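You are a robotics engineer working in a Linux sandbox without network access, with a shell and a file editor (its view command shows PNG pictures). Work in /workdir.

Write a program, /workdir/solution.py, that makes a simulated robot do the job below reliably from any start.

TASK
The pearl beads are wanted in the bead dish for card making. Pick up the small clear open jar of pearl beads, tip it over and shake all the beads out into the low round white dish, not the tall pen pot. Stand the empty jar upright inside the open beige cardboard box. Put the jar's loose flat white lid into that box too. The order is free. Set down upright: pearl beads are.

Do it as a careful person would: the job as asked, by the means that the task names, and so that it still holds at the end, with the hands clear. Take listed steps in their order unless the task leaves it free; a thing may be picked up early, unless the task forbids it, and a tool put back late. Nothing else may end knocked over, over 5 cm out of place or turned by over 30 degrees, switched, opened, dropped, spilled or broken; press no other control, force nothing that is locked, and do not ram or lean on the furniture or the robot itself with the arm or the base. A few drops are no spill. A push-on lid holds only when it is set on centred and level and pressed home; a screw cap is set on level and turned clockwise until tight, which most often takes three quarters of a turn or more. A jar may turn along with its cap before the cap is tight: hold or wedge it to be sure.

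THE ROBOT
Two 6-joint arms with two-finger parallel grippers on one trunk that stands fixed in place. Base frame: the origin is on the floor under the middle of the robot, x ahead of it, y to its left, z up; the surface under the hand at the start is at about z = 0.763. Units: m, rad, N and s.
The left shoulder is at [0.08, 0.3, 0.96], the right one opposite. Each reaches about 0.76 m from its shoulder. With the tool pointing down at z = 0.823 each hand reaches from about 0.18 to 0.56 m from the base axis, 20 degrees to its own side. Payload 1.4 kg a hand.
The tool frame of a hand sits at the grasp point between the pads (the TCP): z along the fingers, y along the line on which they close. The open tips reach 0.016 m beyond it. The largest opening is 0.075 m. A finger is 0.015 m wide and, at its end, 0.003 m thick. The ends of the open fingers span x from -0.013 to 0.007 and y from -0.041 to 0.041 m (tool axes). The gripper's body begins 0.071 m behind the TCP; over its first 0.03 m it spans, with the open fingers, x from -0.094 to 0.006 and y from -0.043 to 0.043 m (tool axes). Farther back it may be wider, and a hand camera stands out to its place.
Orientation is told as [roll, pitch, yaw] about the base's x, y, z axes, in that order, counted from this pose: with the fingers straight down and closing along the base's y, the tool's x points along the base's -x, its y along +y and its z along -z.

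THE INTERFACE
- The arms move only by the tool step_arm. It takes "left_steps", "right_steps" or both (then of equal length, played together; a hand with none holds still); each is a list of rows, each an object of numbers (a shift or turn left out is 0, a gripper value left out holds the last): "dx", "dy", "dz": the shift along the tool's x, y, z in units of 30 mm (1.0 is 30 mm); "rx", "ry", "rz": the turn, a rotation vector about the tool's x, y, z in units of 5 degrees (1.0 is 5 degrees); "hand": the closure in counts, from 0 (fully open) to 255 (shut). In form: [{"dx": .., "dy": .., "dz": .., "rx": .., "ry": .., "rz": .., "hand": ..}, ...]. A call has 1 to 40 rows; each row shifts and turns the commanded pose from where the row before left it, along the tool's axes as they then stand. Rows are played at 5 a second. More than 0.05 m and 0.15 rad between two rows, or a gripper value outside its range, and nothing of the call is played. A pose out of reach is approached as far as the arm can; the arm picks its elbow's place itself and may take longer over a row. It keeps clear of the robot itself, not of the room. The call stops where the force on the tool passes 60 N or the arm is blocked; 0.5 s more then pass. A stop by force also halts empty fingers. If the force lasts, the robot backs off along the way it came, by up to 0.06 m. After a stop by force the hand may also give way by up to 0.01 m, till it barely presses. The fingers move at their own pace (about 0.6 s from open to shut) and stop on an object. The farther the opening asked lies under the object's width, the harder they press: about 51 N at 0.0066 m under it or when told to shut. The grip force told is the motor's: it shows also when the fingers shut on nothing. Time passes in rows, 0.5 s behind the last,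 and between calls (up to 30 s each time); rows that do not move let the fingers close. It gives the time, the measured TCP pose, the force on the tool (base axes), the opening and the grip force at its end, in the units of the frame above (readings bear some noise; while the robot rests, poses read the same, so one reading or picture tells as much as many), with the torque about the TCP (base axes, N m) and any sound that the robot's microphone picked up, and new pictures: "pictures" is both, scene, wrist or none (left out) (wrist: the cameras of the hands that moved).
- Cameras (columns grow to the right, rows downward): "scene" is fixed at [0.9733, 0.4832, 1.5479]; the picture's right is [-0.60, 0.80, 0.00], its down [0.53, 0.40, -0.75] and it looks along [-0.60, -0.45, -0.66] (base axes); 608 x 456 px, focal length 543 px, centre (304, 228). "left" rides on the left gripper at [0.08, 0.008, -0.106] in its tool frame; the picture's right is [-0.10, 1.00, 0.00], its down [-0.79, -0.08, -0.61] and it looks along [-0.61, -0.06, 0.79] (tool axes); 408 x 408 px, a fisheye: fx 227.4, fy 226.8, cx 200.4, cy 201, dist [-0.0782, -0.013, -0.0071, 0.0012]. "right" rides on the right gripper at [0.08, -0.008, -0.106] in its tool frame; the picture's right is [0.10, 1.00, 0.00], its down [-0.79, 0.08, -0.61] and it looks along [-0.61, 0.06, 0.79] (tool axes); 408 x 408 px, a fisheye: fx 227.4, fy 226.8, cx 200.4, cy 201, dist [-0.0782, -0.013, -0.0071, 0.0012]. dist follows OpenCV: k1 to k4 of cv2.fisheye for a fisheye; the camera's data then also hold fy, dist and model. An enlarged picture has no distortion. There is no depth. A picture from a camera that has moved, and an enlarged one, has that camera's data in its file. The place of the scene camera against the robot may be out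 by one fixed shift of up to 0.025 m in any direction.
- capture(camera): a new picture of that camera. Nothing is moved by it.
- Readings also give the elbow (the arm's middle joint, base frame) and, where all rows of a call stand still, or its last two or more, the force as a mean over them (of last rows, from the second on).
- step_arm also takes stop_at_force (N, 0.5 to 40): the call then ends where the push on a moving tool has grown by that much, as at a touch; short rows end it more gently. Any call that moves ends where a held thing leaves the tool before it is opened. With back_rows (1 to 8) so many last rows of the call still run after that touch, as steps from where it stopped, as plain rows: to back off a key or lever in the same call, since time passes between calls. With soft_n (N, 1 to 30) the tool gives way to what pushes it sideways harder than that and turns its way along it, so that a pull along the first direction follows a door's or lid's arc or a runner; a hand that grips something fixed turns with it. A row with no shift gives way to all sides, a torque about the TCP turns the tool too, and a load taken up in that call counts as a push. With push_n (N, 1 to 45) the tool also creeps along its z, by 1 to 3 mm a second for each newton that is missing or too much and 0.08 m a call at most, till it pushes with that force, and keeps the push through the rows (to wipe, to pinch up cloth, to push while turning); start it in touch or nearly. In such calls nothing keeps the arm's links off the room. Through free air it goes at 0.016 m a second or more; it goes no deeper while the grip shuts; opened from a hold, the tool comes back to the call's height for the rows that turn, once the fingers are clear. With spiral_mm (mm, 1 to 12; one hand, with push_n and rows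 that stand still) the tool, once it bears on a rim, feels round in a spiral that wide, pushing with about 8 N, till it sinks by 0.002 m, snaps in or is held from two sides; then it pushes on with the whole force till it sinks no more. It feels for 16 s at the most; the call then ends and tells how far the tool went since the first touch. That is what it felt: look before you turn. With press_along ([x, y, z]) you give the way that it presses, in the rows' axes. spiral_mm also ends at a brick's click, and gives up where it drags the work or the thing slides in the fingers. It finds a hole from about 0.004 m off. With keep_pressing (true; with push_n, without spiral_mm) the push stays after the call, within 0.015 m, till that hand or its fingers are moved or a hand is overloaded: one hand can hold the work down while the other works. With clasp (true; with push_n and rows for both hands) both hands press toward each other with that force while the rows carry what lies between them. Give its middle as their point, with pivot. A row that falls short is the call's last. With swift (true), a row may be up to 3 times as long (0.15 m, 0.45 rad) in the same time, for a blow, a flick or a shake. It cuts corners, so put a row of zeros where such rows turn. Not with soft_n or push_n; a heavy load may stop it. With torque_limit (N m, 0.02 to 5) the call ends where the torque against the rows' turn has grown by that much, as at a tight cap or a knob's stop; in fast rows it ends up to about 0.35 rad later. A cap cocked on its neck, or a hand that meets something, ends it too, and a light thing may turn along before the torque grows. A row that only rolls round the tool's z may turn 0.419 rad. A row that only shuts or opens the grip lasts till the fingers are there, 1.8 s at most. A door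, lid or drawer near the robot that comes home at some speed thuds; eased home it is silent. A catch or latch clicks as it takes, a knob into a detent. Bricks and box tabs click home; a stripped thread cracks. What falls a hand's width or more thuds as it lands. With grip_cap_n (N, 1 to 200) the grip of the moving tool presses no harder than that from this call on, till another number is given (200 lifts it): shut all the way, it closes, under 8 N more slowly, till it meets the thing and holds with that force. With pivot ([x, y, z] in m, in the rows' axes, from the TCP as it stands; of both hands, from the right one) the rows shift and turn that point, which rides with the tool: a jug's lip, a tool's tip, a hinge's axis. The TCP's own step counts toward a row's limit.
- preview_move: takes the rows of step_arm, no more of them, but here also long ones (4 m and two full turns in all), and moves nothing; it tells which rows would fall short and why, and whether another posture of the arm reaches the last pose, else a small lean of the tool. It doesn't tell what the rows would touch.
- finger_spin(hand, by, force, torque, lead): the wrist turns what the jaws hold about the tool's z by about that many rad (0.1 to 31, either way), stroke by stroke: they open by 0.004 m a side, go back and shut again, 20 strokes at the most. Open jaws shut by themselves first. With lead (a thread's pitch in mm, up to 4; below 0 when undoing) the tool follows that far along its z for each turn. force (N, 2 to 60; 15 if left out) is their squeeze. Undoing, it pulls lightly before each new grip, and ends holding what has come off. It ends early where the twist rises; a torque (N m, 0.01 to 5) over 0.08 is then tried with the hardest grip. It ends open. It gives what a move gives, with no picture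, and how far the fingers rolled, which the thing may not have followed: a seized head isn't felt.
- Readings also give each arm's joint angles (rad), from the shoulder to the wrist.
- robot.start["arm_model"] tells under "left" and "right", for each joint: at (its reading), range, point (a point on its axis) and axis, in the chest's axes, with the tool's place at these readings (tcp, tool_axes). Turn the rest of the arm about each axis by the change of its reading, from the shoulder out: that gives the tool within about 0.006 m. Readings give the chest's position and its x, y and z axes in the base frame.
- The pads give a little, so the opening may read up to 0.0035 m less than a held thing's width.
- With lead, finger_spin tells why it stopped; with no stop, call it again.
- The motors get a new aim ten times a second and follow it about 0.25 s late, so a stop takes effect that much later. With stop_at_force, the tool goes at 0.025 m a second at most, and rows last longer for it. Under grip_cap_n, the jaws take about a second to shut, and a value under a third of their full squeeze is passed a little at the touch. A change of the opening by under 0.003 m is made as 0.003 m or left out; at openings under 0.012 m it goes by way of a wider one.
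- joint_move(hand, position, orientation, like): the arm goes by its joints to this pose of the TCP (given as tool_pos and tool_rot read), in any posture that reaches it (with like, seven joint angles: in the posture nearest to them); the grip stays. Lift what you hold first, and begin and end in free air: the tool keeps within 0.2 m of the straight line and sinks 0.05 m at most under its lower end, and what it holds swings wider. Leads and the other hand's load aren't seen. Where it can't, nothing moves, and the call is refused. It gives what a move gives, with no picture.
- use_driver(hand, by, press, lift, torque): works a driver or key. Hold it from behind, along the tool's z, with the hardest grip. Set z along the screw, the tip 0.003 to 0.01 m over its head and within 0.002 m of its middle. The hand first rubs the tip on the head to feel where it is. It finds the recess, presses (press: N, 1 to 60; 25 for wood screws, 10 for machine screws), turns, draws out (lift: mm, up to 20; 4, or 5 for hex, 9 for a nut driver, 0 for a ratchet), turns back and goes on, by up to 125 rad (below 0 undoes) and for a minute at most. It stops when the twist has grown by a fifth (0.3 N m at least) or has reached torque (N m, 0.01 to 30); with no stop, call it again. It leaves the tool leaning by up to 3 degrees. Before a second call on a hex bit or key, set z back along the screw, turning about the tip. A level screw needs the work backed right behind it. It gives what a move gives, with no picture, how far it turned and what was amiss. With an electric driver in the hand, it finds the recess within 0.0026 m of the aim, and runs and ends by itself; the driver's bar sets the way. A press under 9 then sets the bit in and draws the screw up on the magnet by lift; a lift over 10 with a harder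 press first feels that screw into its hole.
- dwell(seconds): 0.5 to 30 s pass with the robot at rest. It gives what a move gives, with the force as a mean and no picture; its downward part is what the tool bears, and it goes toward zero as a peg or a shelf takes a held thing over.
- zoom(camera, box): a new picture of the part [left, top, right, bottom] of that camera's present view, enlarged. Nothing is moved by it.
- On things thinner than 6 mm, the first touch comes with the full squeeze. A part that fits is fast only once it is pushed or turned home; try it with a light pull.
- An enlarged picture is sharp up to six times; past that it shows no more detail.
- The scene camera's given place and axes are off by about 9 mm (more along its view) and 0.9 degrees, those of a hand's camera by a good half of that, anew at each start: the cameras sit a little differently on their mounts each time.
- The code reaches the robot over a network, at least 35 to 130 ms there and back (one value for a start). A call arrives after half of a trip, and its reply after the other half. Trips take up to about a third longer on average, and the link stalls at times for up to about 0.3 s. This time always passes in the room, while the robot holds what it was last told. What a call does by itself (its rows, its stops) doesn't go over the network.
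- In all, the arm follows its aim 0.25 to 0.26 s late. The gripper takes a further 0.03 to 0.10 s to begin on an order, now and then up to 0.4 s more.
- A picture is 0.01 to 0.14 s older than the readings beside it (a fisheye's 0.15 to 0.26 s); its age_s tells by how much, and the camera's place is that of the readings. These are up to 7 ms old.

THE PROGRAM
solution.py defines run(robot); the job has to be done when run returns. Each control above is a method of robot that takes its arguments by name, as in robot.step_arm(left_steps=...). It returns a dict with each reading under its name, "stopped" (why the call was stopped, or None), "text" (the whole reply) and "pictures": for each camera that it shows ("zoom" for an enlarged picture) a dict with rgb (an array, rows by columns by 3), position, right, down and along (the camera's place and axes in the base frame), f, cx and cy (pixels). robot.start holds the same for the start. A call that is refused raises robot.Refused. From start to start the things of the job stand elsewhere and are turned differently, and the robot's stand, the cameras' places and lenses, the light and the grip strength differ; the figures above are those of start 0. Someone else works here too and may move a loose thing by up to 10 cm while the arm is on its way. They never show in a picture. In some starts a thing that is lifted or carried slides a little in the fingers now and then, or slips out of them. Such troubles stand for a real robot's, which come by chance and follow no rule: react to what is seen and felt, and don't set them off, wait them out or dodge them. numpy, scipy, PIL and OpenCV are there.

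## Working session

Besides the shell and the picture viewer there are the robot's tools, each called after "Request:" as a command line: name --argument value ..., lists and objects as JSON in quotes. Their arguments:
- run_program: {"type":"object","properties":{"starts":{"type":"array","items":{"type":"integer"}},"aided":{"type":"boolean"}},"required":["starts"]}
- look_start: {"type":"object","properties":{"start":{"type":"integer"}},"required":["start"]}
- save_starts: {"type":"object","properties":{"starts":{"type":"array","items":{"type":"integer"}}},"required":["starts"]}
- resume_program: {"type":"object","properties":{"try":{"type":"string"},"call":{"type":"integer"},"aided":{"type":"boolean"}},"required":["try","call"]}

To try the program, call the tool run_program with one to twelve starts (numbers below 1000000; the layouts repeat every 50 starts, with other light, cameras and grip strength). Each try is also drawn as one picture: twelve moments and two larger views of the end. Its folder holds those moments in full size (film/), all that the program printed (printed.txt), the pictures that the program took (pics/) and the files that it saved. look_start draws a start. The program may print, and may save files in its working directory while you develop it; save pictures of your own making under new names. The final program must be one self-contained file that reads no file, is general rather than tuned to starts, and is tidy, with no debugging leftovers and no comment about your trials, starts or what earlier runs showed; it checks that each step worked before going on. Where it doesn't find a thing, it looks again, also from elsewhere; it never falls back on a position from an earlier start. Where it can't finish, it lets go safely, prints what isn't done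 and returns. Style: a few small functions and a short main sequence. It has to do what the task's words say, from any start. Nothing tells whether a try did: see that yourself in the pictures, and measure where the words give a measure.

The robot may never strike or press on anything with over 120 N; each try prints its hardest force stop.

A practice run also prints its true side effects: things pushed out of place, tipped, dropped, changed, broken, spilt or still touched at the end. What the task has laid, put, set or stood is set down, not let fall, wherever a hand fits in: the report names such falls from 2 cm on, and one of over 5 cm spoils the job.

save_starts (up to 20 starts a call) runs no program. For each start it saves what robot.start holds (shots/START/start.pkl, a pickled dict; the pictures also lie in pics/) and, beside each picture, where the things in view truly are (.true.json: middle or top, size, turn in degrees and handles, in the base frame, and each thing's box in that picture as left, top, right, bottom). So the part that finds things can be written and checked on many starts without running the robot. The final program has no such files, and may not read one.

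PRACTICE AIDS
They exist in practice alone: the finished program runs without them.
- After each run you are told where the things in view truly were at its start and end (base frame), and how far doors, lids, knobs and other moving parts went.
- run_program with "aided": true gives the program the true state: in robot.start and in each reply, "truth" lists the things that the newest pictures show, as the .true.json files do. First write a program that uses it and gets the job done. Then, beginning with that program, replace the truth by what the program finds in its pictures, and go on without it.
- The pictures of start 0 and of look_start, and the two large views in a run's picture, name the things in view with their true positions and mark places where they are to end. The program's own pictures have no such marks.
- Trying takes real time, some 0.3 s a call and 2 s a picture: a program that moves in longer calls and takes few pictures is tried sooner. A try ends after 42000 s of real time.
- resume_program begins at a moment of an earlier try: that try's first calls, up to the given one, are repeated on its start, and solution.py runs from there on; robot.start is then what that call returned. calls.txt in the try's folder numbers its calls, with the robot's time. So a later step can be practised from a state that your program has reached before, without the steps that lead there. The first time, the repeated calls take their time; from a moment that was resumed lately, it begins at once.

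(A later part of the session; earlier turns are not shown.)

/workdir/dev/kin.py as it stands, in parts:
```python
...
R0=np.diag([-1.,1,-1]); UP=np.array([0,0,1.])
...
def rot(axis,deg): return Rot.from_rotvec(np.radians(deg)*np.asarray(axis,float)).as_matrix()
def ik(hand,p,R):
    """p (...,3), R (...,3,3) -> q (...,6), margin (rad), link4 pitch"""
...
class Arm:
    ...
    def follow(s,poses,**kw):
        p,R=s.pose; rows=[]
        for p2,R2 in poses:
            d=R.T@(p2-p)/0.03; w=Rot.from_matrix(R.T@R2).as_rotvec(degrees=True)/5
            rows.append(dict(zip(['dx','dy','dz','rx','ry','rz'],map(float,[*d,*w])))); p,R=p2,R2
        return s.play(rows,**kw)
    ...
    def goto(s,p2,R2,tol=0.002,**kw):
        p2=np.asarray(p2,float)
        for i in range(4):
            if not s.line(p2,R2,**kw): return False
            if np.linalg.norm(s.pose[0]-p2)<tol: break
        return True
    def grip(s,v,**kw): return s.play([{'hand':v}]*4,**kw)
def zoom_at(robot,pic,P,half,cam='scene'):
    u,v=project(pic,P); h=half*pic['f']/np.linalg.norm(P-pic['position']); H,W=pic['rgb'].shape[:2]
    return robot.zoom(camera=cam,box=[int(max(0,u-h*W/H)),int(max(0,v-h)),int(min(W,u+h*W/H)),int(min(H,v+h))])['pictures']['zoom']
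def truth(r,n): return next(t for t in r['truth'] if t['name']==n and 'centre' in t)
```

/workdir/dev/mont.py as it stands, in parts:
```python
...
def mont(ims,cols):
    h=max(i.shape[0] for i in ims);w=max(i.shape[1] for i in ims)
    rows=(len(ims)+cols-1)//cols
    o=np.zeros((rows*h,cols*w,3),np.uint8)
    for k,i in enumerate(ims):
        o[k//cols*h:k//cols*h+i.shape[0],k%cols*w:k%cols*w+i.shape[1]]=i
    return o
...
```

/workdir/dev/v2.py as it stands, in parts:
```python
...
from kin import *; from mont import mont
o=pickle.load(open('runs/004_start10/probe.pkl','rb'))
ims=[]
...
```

View /workdir/dev/out/a.png

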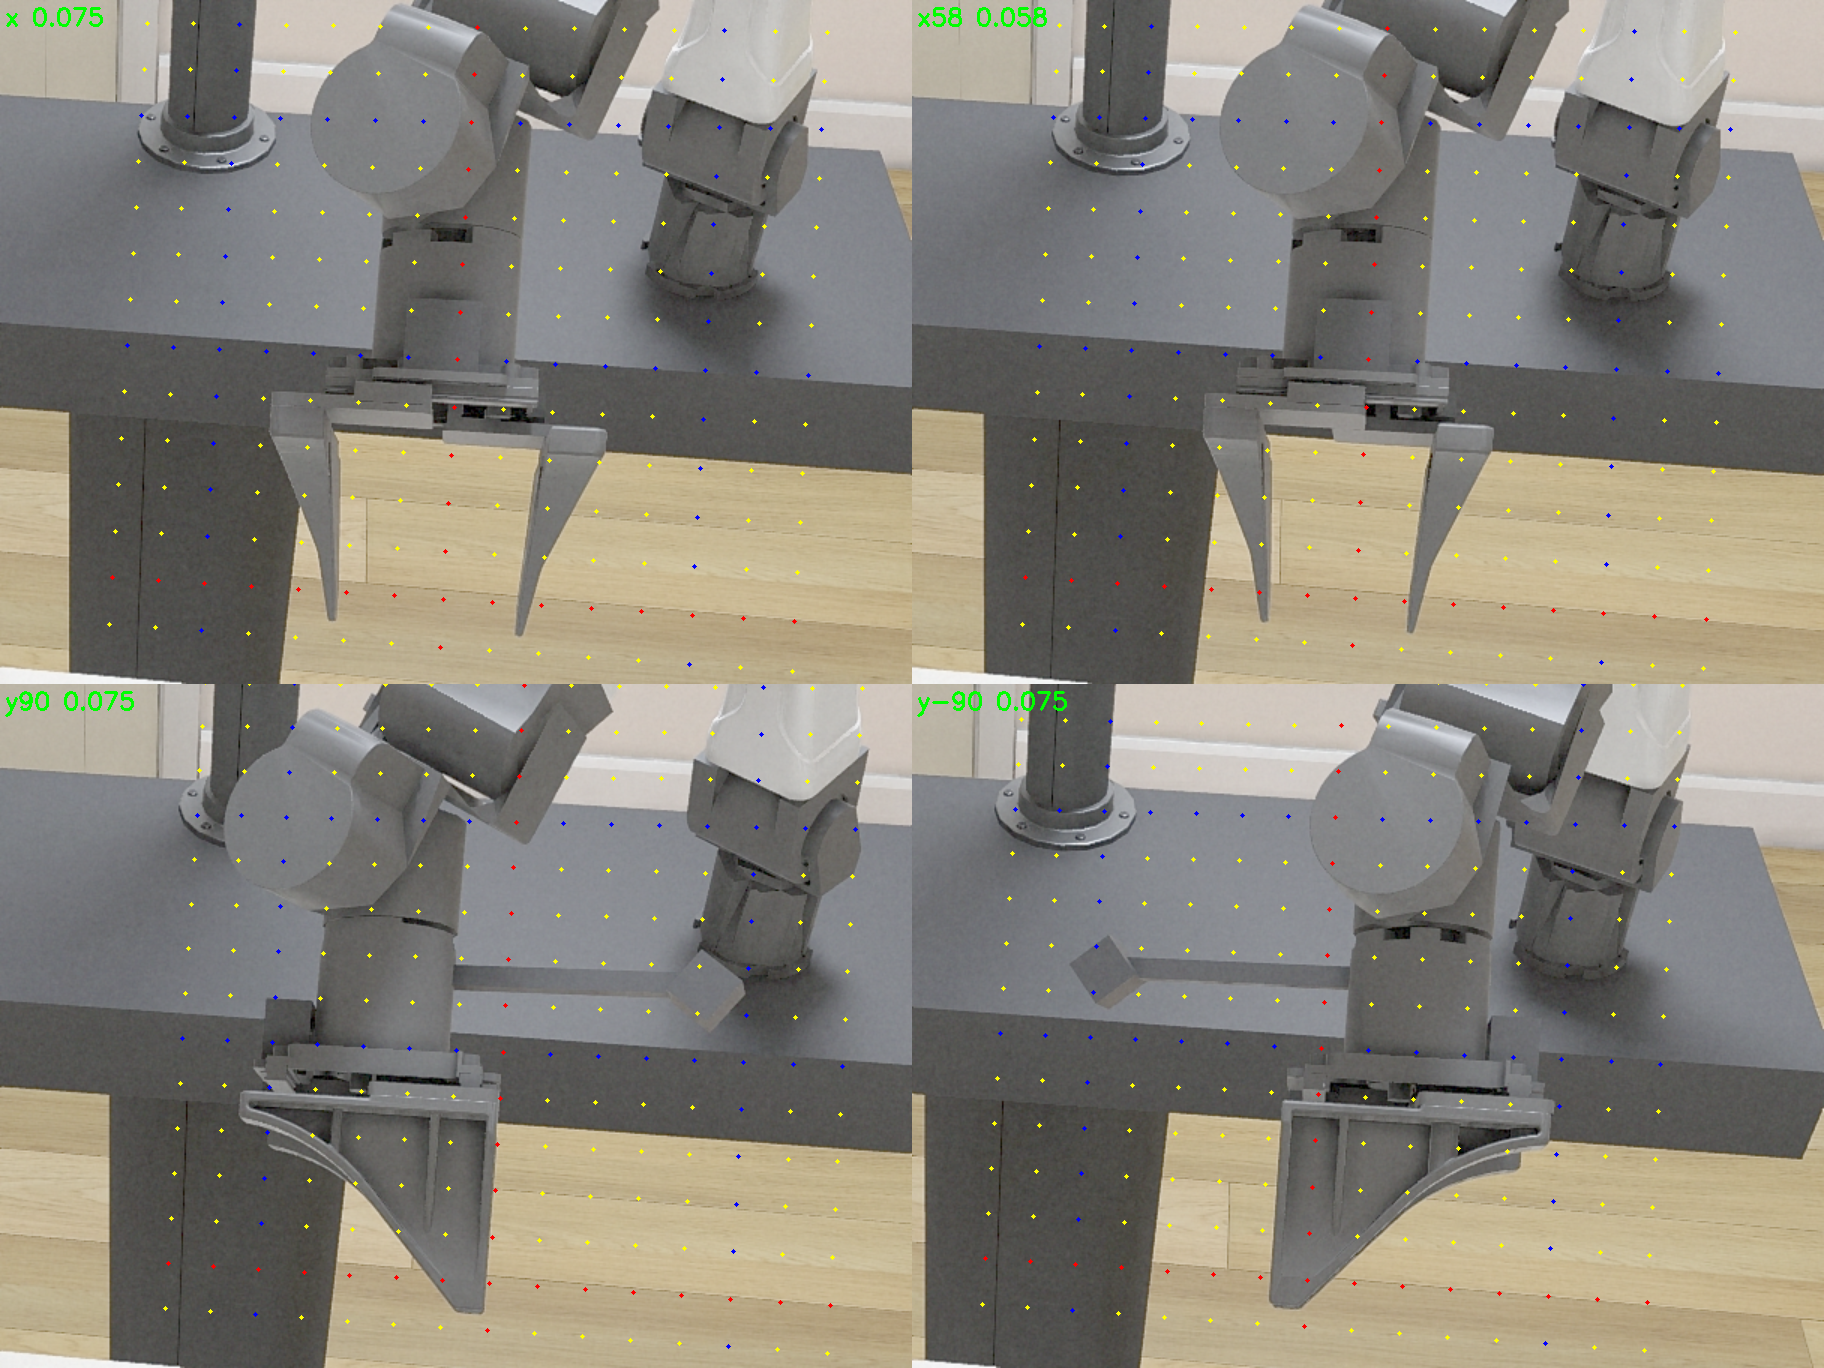

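View /workdir/dev/out/b.png

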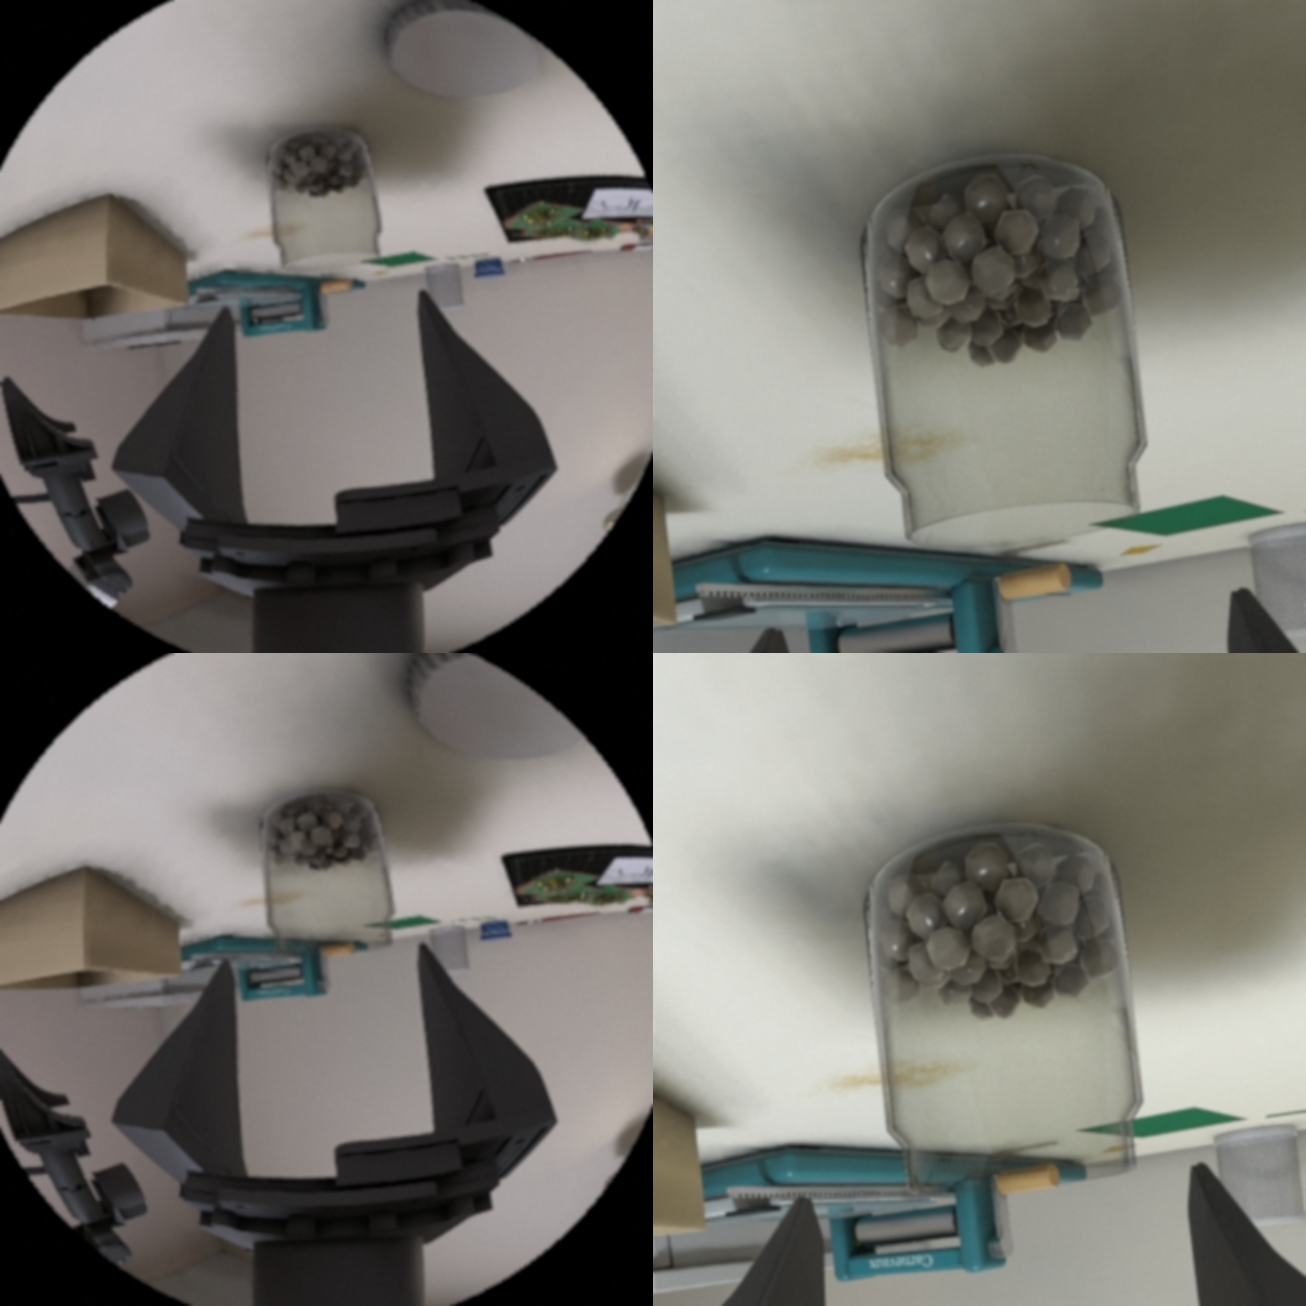

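```bash
cd /workdir; cat > dev/geo.py <<'E'
import sys; sys.path.insert(0,'dev')
from kin import *
def hand_points(w):
    """(n,4): x,y,z,radius"""
    P=[]
    edge=[(0.005,0.015),(-0.007,0.015),(-0.02,-0.001),(-0.033,-0.018),(-0.046,-0.035),(-0.06,-0.049),(-0.076,-0.057),(-0.094,-0.062),(-0.094,-0.075),(0.006,-0.075),(0.006,-0.06),(0.006,-0.04),(0.006,-0.02),(0.006,0)]
    for x,z in edge:
        t=np.interp(-z,[-0.016,0.02,0.062],[0.003,0.009,0.029])
        for s in (-1,1):
            P+= [(x,s*w,z,0),(x,s*(w+t),z,0)]
    for x in (-0.094,-0.044,0.006):
        for y in (-0.043,0,0.043):
            P+=[(x,y,-0.072,0),(x,y,-0.1,0)]
    P+=[(-0.085,0,-0.112,0.018)]+[(-0.044,0,z,0.032) for z in (-0.12,-0.145,-0.17)]
    P+=[(x,0,-0.125,0.009) for x in (0,0.02,0.04,0.06)]+[(0.086,0,-0.12,0.022)]
    return np.array(P,float)
def grasp(phi,h,deep=0.0):
    """tool pose in jar frame (origin at foot); phi>0 camera below"""
    R=rot([0,1,0],-phi)@R0
    return np.array([0,0,h])+deep*R[:,2],R
E
cat > dev/p1.py <<'E'
import sys; sys.path.insert(0,'dev')
from geo import *
from scipy.ndimage import minimum_filter
HP=hand_points(0.029)
def analyse(hand,D,phi,h):
    gp,gR=grasp(phi,h)
    psi,sig=np.meshgrid(np.arange(0,360,10),np.arange(0,360,10),indexing='ij')
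    res=[];best=None;fixed=None
    for th in range(50,171,10):
        Rj=Rot.from_euler('ZYZ',np.stack([psi,0*psi+th,sig],-1).reshape(-1,3),degrees=True).as_matrix()
        u=np.stack([np.cos(np.radians(psi)),np.sin(np.radians(psi)),0*psi],-1).reshape(-1,3)
        t=np.radians(th); lipdir=u*np.cos(t)-UP*np.sin(t)
        foot=-0.015*u-0.025*lipdir-0.066*Rj[...,2]   # lip at z=0
        p=foot+Rj@gp; R=Rj@gR
        W=p[:,None]+np.einsum('nij,kj->nki',R,HP[:,:3])
        floor=np.where(np.hypot(W[...,0],W[...,1])<0.045+0.008+HP[:,3],0.046,0)+0.008
        need=np.maximum((floor+HP[:,3]-W[...,2]).max(1),0.055)
        q,m=ik(hand,p+D+need[:,None]*UP,R)
        cost=np.where(m>0.06,need,9).reshape(36,36)
        cost=np.maximum(cost,0.055)
        best=cost if best is None else np.maximum(cost,minimum_filter(best,5,mode='wrap'))
        fixed=cost if fixed is None else np.maximum(cost,fixed)
        if th>=110: res.append('%3d/%3d'%(min(999,best.min()*1000),min(999,fixed.min()*1000)))
    return ' '.join(res)
print('theta 110..170')
for D in [(0.35,0.24),(0.43,0.28),(0.5,0.25),(0.56,0.35),(0.63,0.2),(0.484,-0.035)]:
  for hand in ('left','right'):
    for phi in (45,60,-45,-55):
        print(D,hand,phi,analyse(hand,np.array([*D,0.76]),phi,0.048))
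E
python dev/p1.py
```

```text
theta 110..170
(0.35, 0.24) left 45  61/ 61  61/ 61  78/ 78 999/999 999/999 999/999 999/999
(0.35, 0.24) left 60  59/ 59  59/ 59  59/ 59  63/ 63 999/999 999/999 999/999
(0.35, 0.24) left -45  61/ 61  61/ 61  74/ 74 999/999 999/999 999/999 999/999
(0.35, 0.24) left -55  60/ 60  60/ 60  60/ 60  75/ 75 999/999 999/999 999/999
(0.35, 0.24) right 45  75/ 87 131/999 999/999 999/999 999/999 999/999 999/999
(0.35, 0.24) right 60  73/ 76  73/ 76  73/999 140/999 999/999 999/999 999/999
(0.35, 0.24) right -45  72/ 72  72/ 72  74/ 76  96/ 99 999/999 999/999 999/999
(0.35, 0.24) right -55  70/ 73  70/ 73  70/ 73  75/ 79  98/103 999/999 999/999
(0.43, 0.28) left 45  61/ 61  61/ 61  78/ 78 999/999 999/999 999/999 999/999
(0.43, 0.28) left 60  59/ 59  59/ 59  59/ 59  63/ 63 999/999 999/999 999/999
(0.43, 0.28) left -45  61/ 61  61/ 61  74/ 74 999/999 999/999 999/999 999/999
(0.43, 0.28) left -55  60/ 60  60/ 60  60/ 60  75/ 75 999/999 999/999 999/999
(0.43, 0.28) right 45 105/105 115/115 144/144 999/999 999/999 999/999 999/999
(0.43, 0.28) right 60  78/ 86 116/128 141/144 999/999 999/999 999/999 999/999
(0.43, 0.28) right -45  79/ 79  79/ 79  79/ 83  96/103 116/122 179/999 193/999
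(0.43, 0.28) right -55  78/ 78  78/ 78  78/ 78  78/ 86  98/106 118/124 136/185
(0.5, 0.25) left 45  61/ 61  61/ 61  78/ 78 999/999 999/999 999/999 999/999
(0.5, 0.25) left 60  59/ 59  59/ 59  59/ 59  63/ 63 999/999 999/999 999/999
(0.5, 0.25) left -45  61/ 61  61/ 61  74/ 74 999/999 999/999 999/999 999/999
(0.5, 0.25) left -55  60/ 60  60/ 60  60/ 60  75/ 75 999/999 999/999 999/999
(0.5, 0.25) right 45 105/105 118/118 144/999 999/999 999/999 999/999 999/999
(0.5, 0.25) right 60  86/ 92 116/129 144/145 999/999 999/999 999/999 999/999
(0.5, 0.25) right -45  81/ 81  81/ 81  81/ 86  96/106 116/123 179/999 193/999
(0.5, 0.25) right -55  80/ 80  80/ 80  80/ 80  80/ 91  98/110 118/127 136/186
(0.56, 0.35) left 45  61/ 61  61/ 61  78/ 78 999/999 999/999 999/999 999/999
(0.56, 0.35) left 60  59/ 59  59/ 59  59/ 59  63/ 63 999/999 999/999 999/999
(0.56, 0.35) left -45  61/ 65  61/ 65  74/ 74 999/999 999/999 999/999 999/999
(0.56, 0.35) left -55  60/ 65  60/ 65  60/ 65  75/ 75 999/999 999/999 999/999
(0.56, 0.35) right 45 999/999 999/999 999/999 999/999 999/999 999/999 999/999
(0.56, 0.35) right 60 999/999 999/999 999/999 999/999 999/999 999/999 999/999
(0.56, 0.35) right -45 999/999 999/999 999/999 999/999 999/999 999/999 999/999
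(0.56, 0.35) right -55 999/999 999/999 999/999 999/999 999/999 999/999 999/999
(0.63, 0.2) left 45  72/ 72  72/ 90 999/999 999/999 999/999 999/999 999/999
(0.63, 0.2) left 60  70/ 73  70/ 73  70/ 73  70/999 999/999 999/999 999/999
(0.63, 0.2) left -45  69/ 69  69/ 72  74/ 76  96/999 999/999 999/999 999/999
(0.63, 0.2) left -55  65/ 70  65/ 70  65/ 70  75/ 79  98/101 999/999 999/999
(0.63, 0.2) right 45 999/999 999/999 999/999 999/999 999/999 999/999 999/999
(0.63, 0.2) right 60 999/999 999/999 999/999 999/999 999/999 999/999 999/999
(0.63, 0.2) right -45 999/999 999/999 999/999 999/999 999/999 999/999 999/999
(0.63, 0.2) right -55 999/999 999/999 999/999 999/999 999/999 999/999 999/999
(0.484, -0.035) left 45  66/ 66  66/ 72 999/999 999/999 999/999 999/999 999/999
(0.484, -0.035) left 60  60/ 66  60/ 66  60/ 66  63/ 66 999/999 999/999 999/999
(0.484, -0.035) left -45  61/ 69  61/ 69  74/ 75  96/999 999/999 999/999 999/999
(0.484, -0.035) left -55  60/ 65  60/ 70  60/ 70  75/ 77  98/999 999/999 999/999
(0.484, -0.035) right 45  61/ 61  61/ 61 999/999 999/999 999/999 999/999 999/999
(0.484, -0.035) right 60  59/ 59  59/ 59  59/ 59  63/ 63 999/999 999/999 999/999
(0.484, -0.035) right -45  61/ 61  61/ 65  74/ 74 999/999 999/999 999/999 999/999
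(0.484, -0.035) right -55  60/ 65  60/ 65  60/ 65  75/ 75 999/999 999/999 999/999
```

```bash
cd /workdir; cat > dev/e3.py <<'E'
def plan_pour(hand,D,gp,gR,top=145):
    HP=hand_points(0.029)
    ang=np.radians(np.arange(0,360,20))
    jar=np.array([(0.029*np.cos(a),0.029*np.sin(a),z) for a in ang for z in (0,0.015,0.03,0.05)])
    pts=np.vstack([HP,np.c_[(jar-gp)@gR,np.zeros(len(jar))]])
    psi,sig=[a.ravel() for a in np.meshgrid(np.arange(0,360,10),np.arange(0,360,10),indexing='ij')]
    ths=np.arange(0,top+1,5); PP=[];RR=[];NN=[]
    u=np.stack([np.cos(np.radians(psi)),np.sin(np.radians(psi)),0*psi],-1)
    for th in ths:
        Rj=Rot.from_euler('ZYZ',np.stack([psi,0*psi+th,sig],-1),degrees=True).as_matrix()
        t=np.radians(th); lipdir=u*np.cos(t)-UP*np.sin(t)
        foot=-0.015*u-0.025*lipdir-0.066*Rj[...,2]
        p=foot+Rj@gp; R=Rj@gR
        W=p[:,None]+np.einsum('nij,kj->nki',R,pts[:,:3])
        floor=np.where(np.hypot(W[...,0],W[...,1])<0.045+0.008+pts[:,3],0.046,0)+0.012
        NN.append(np.maximum((floor+pts[:,3]-W[...,2]).max(1),0.06)); PP.append(p); RR.append(R)
    from scipy.ndimage import maximum_filter1d,uniform_filter1d
    N=uniform_filter1d(maximum_filter1d(np.array(NN),3,axis=0),3,axis=0)
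    P=np.array(PP)+D+N[...,None]*UP; R=np.array(RR)
    q,m=ik(hand,P,R)
    cost=N[ths>=70].mean(0)+np.maximum(0.25-m.min(0),0)*0.05+(m.min(0)<0.05)*9+np.abs(np.diff(q,axis=0)).max((0,2))*0.02
    k=cost.argmin(); print('pour',psi[k],sig[k],cost[k],m.min(0)[k],np.round(N[:,k],3)); print(np.round(q[::4,k],2))
    return ths,P[:,k],R[:,k]
def run(robot):
    s=robot.start; sc=s['pictures']['scene']; out=[]
    a=Arm(robot,'left')
    J=np.array(truth(s,'pearl beads jar')['centre'])-0.033*UP
    D=np.array(truth(s,'bead dish')['centre'])-0.023*UP
    az=np.degrees(np.arctan2(J[1]-0.3,J[0]-0.06))
    gp,gR=grasp(58,0.045,0.006)
    A=rot(UP,az); G=J+A@gp; R=A@gR
    a.goto(G-0.07*R[:,2]+[0,0,0.05],R)
    a.goto(G-0.04*R[:,2],R)
    a.goto(G,R,step=0.01)
    def shot(tag,P):
        r=robot.capture(camera='left'); out.append((tag,r['pictures']['left'],*a.pose,r['truth']))
        out.append((tag,zoom_at(robot,sc,P,0.13),*a.pose,r['truth']))
        print(tag,a.r['left_grip_width'],a.r['left_grasp_force'],a.r['left_contact_force'],[(t['name'],t['centre'],t.get('tilt')) for t in r['truth'] if 'bead' in t['name']])
    shot('pre',J)
    a.grip(255); shot('grip',J)
    a.goto(G+0.07*UP,R,step=0.012)
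    ths,P,RR=plan_pour('left',D,gp,gR)
    a.goto(P[0]+0.01*UP,RR[0],step=0.015)
    i0=0
    for th in (50,80,100,110,120,130,140,145):
        i=th//5
        a.follow(list(zip(P[i0+1:i+1],RR[i0+1:i+1]))); a.goto(P[i],RR[i],tol=0.004); i0=i
        shot(str(th),D+0.05*UP)
    a.follow(list(zip(P[::-1],RR[::-1])))
    shot('end',D+0.05*UP)
    pickle.dump(out,open('probe.pkl','wb'))
E
(cat dev/kin.py; tail -n +3 dev/geo.py; cat dev/e3.py) > solution.py
```

```text
(no output)
```

Request:
run_program --starts '[10]' --aided true

```text
start 10: the program ran to its end; ended at 45 s after 54 calls; force stops 0; side effects: jar pearls is still touched; picture: runs/005_start10/film.png
truly, at the start (base frame, m): pearl beads jar middle [0.555, 0.006, 0.783], turned 16.0 degrees; bead dish middle [0.427, 0.255, 0.773], turned -145.0 degrees; card box top [0.508, -0.226, 0.751], turned 49.0 degrees; jar lid middle [0.5, 0.108, 0.756], turned -91.0 degrees; card box middle [0.508, -0.226, 0.78], turned 49.0 degrees; cover of the winter card middle [0.79, 0.285, 0.753], turned to -0.0 degrees (shut 0.0, open 170.0); paper sheet middle [0.726, 0.561, 0.752], its own corners [[0.707, 0.688, 0.75], [0.602, 0.596, 0.75], [0.746, 0.434, 0.753], [0.85, 0.527, 0.753]], 100% lying open; paper sheet middle [0.729, 0.566, 0.752], its own corners [[0.707, 0.692, 0.75], [0.604, 0.597, 0.75], [0.751, 0.439, 0.753], [0.854, 0.534, 0.753]], 100% lying open
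truly, at the end (base frame, m): pearl beads jar middle [0.425, 0.216, 0.835], turned 118.0 degrees; bead dish middle [0.427, 0.255, 0.773], turned -145.0 degrees; card box top [0.508, -0.226, 0.751], turned 49.0 degrees; jar lid middle [0.5, 0.108, 0.756], turned -91.0 degrees; card box middle [0.508, -0.226, 0.78], turned 49.0 degrees; cover of the winter card middle [0.79, 0.285, 0.753], turned to -0.0 degrees (shut 0.0, open 170.0); winter card middle [0.79, 0.285, 0.753], turned -90.0 degrees; gift tag middle [0.817, 0.129, 0.76], turned -124.0 degrees; craft mat middle [0.843, 0.305, 0.751], turned -91.0 degrees
truly, parts that move: cover of the winter card turns from 0 (shut) to 170 (open) degrees: -0 at the start, -0 to -0 on the way, -0 at the end
pre 0.075 0.1 [-5.0, 4.1, 2.5] [('pearl beads jar', [0.555, 0.006, 0.783], 0), ('bead dish', [0.427, 0.255, 0.773], 0)]
grip 0.056 51.2 [-4.3, 1.9, 3.0] [('pearl beads jar', [0.554, 0.003, 0.783], 0), ('bead dish', [0.427, 0.255, 0.773], 0)]
pour 90 340 9.09862768665597 -0.0074177574171157 [0.124 0.124 0.124 0.124 0.123 0.121 0.119 0.117 0.11  0.104 0.097 0.091
 0.085 0.079 0.077 0.074 0.071 0.069 0.066 0.064 0.062 0.062 0.064 0.068
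 0.072 0.077 0.086 0.096 0.104 0.105]
[[-0.53  0.65  1.67  1.09  0.99 -1.9 ]
 [-0.42  0.44  1.84  0.83  0.69 -1.69]
 [-0.28  0.32  1.97  0.63  0.35 -1.58]
 [-0.11  0.31  2.1   0.43 -0.03 -1.51]
 [ 0.05  0.38  2.15  0.31 -0.41 -1.45]
 [ 0.19  0.53  2.14  0.24 -0.78 -1.41]
 [ 0.28  0.69  2.08  0.27 -1.13 -1.36]
 [ 0.31  0.81  1.97  0.49 -1.46 -1.22]]
50 0.0558 50.1 [0.0, -0.8, -3.0] [('pearl beads jar', [0.424, 0.194, 0.841], 49), ('bead dish', [0.427, 0.255, 0.773], 0)]
80 0.0556 49.6 [0.2, -0.6, 1.8] [('pearl beads jar', [0.425, 0.196, 0.839], 79), ('bead dish', [0.427, 0.255, 0.773], 0)]
100 0.0556 49.7 [2.1, 1.2, -1.1] [('pearl beads jar', [0.425, 0.204, 0.843], 98), ('bead dish', [0.427, 0.255, 0.773], 0)]
110 0.0556 49.5 [-2.3, -2.2, 0.9] [('pearl beads jar', [0.422, 0.209, 0.85], 108), ('bead dish', [0.427, 0.255, 0.773], 0)]
120 0.0556 49.2 [-1.4, -0.6, 1.3] [('pearl beads jar', [0.421, 0.216, 0.862], 118), ('bead dish', [0.427, 0.255, 0.773], 0)]
130 0.0556 49.8 [-3.8, -2.9, 0.7] [('pearl beads jar', [0.42, 0.223, 0.878], 128), ('bead dish', [0.427, 0.255, 0.773], 0)]
140 0.0556 49.4 [-2.2, -3.5, 2.6] [('pearl beads jar', [0.416, 0.229, 0.9], 138), ('bead dish', [0.427, 0.255, 0.773], 0)]
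145 0.0556 49.0 [-3.0, -2.4, 3.1] [('pearl beads jar', [0.416, 0.233, 0.898], 142), ('bead dish', [0.427, 0.255, 0.773], 0)]
end 0.0556 49.6 [-2.9, 2.7, 0.4] [('pearl beads jar', [0.425, 0.216, 0.835], 2), ('bead dish', [0.427, 0.255, 0.773], 0)]
```

```bash
cd /workdir; cat > dev/v3.py <<'E'
import sys; sys.path.insert(0,'dev')
from kin import *; from mont import mont
o=pickle.load(open(sys.argv[1]+'/probe.pkl','rb'))
def g(x,h):
    im=x[1]['rgb'][...,::-1]; im=cv2.resize(im,None,fx=h/im.shape[0],fy=h/im.shape[0],interpolation=cv2.INTER_AREA); cv2.putText(im,x[0],(5,20),0,0.7,(0,255,0),2); return im
cv2.imwrite('dev/out/a.png',mont([g(x,330) for x in o[1::2]],4))
cv2.imwrite('dev/out/b.png',mont([g(x,408) for x in o[0::2]],4))
E
python dev/v3.py runs/005_start10
```

```text
(no output)
```

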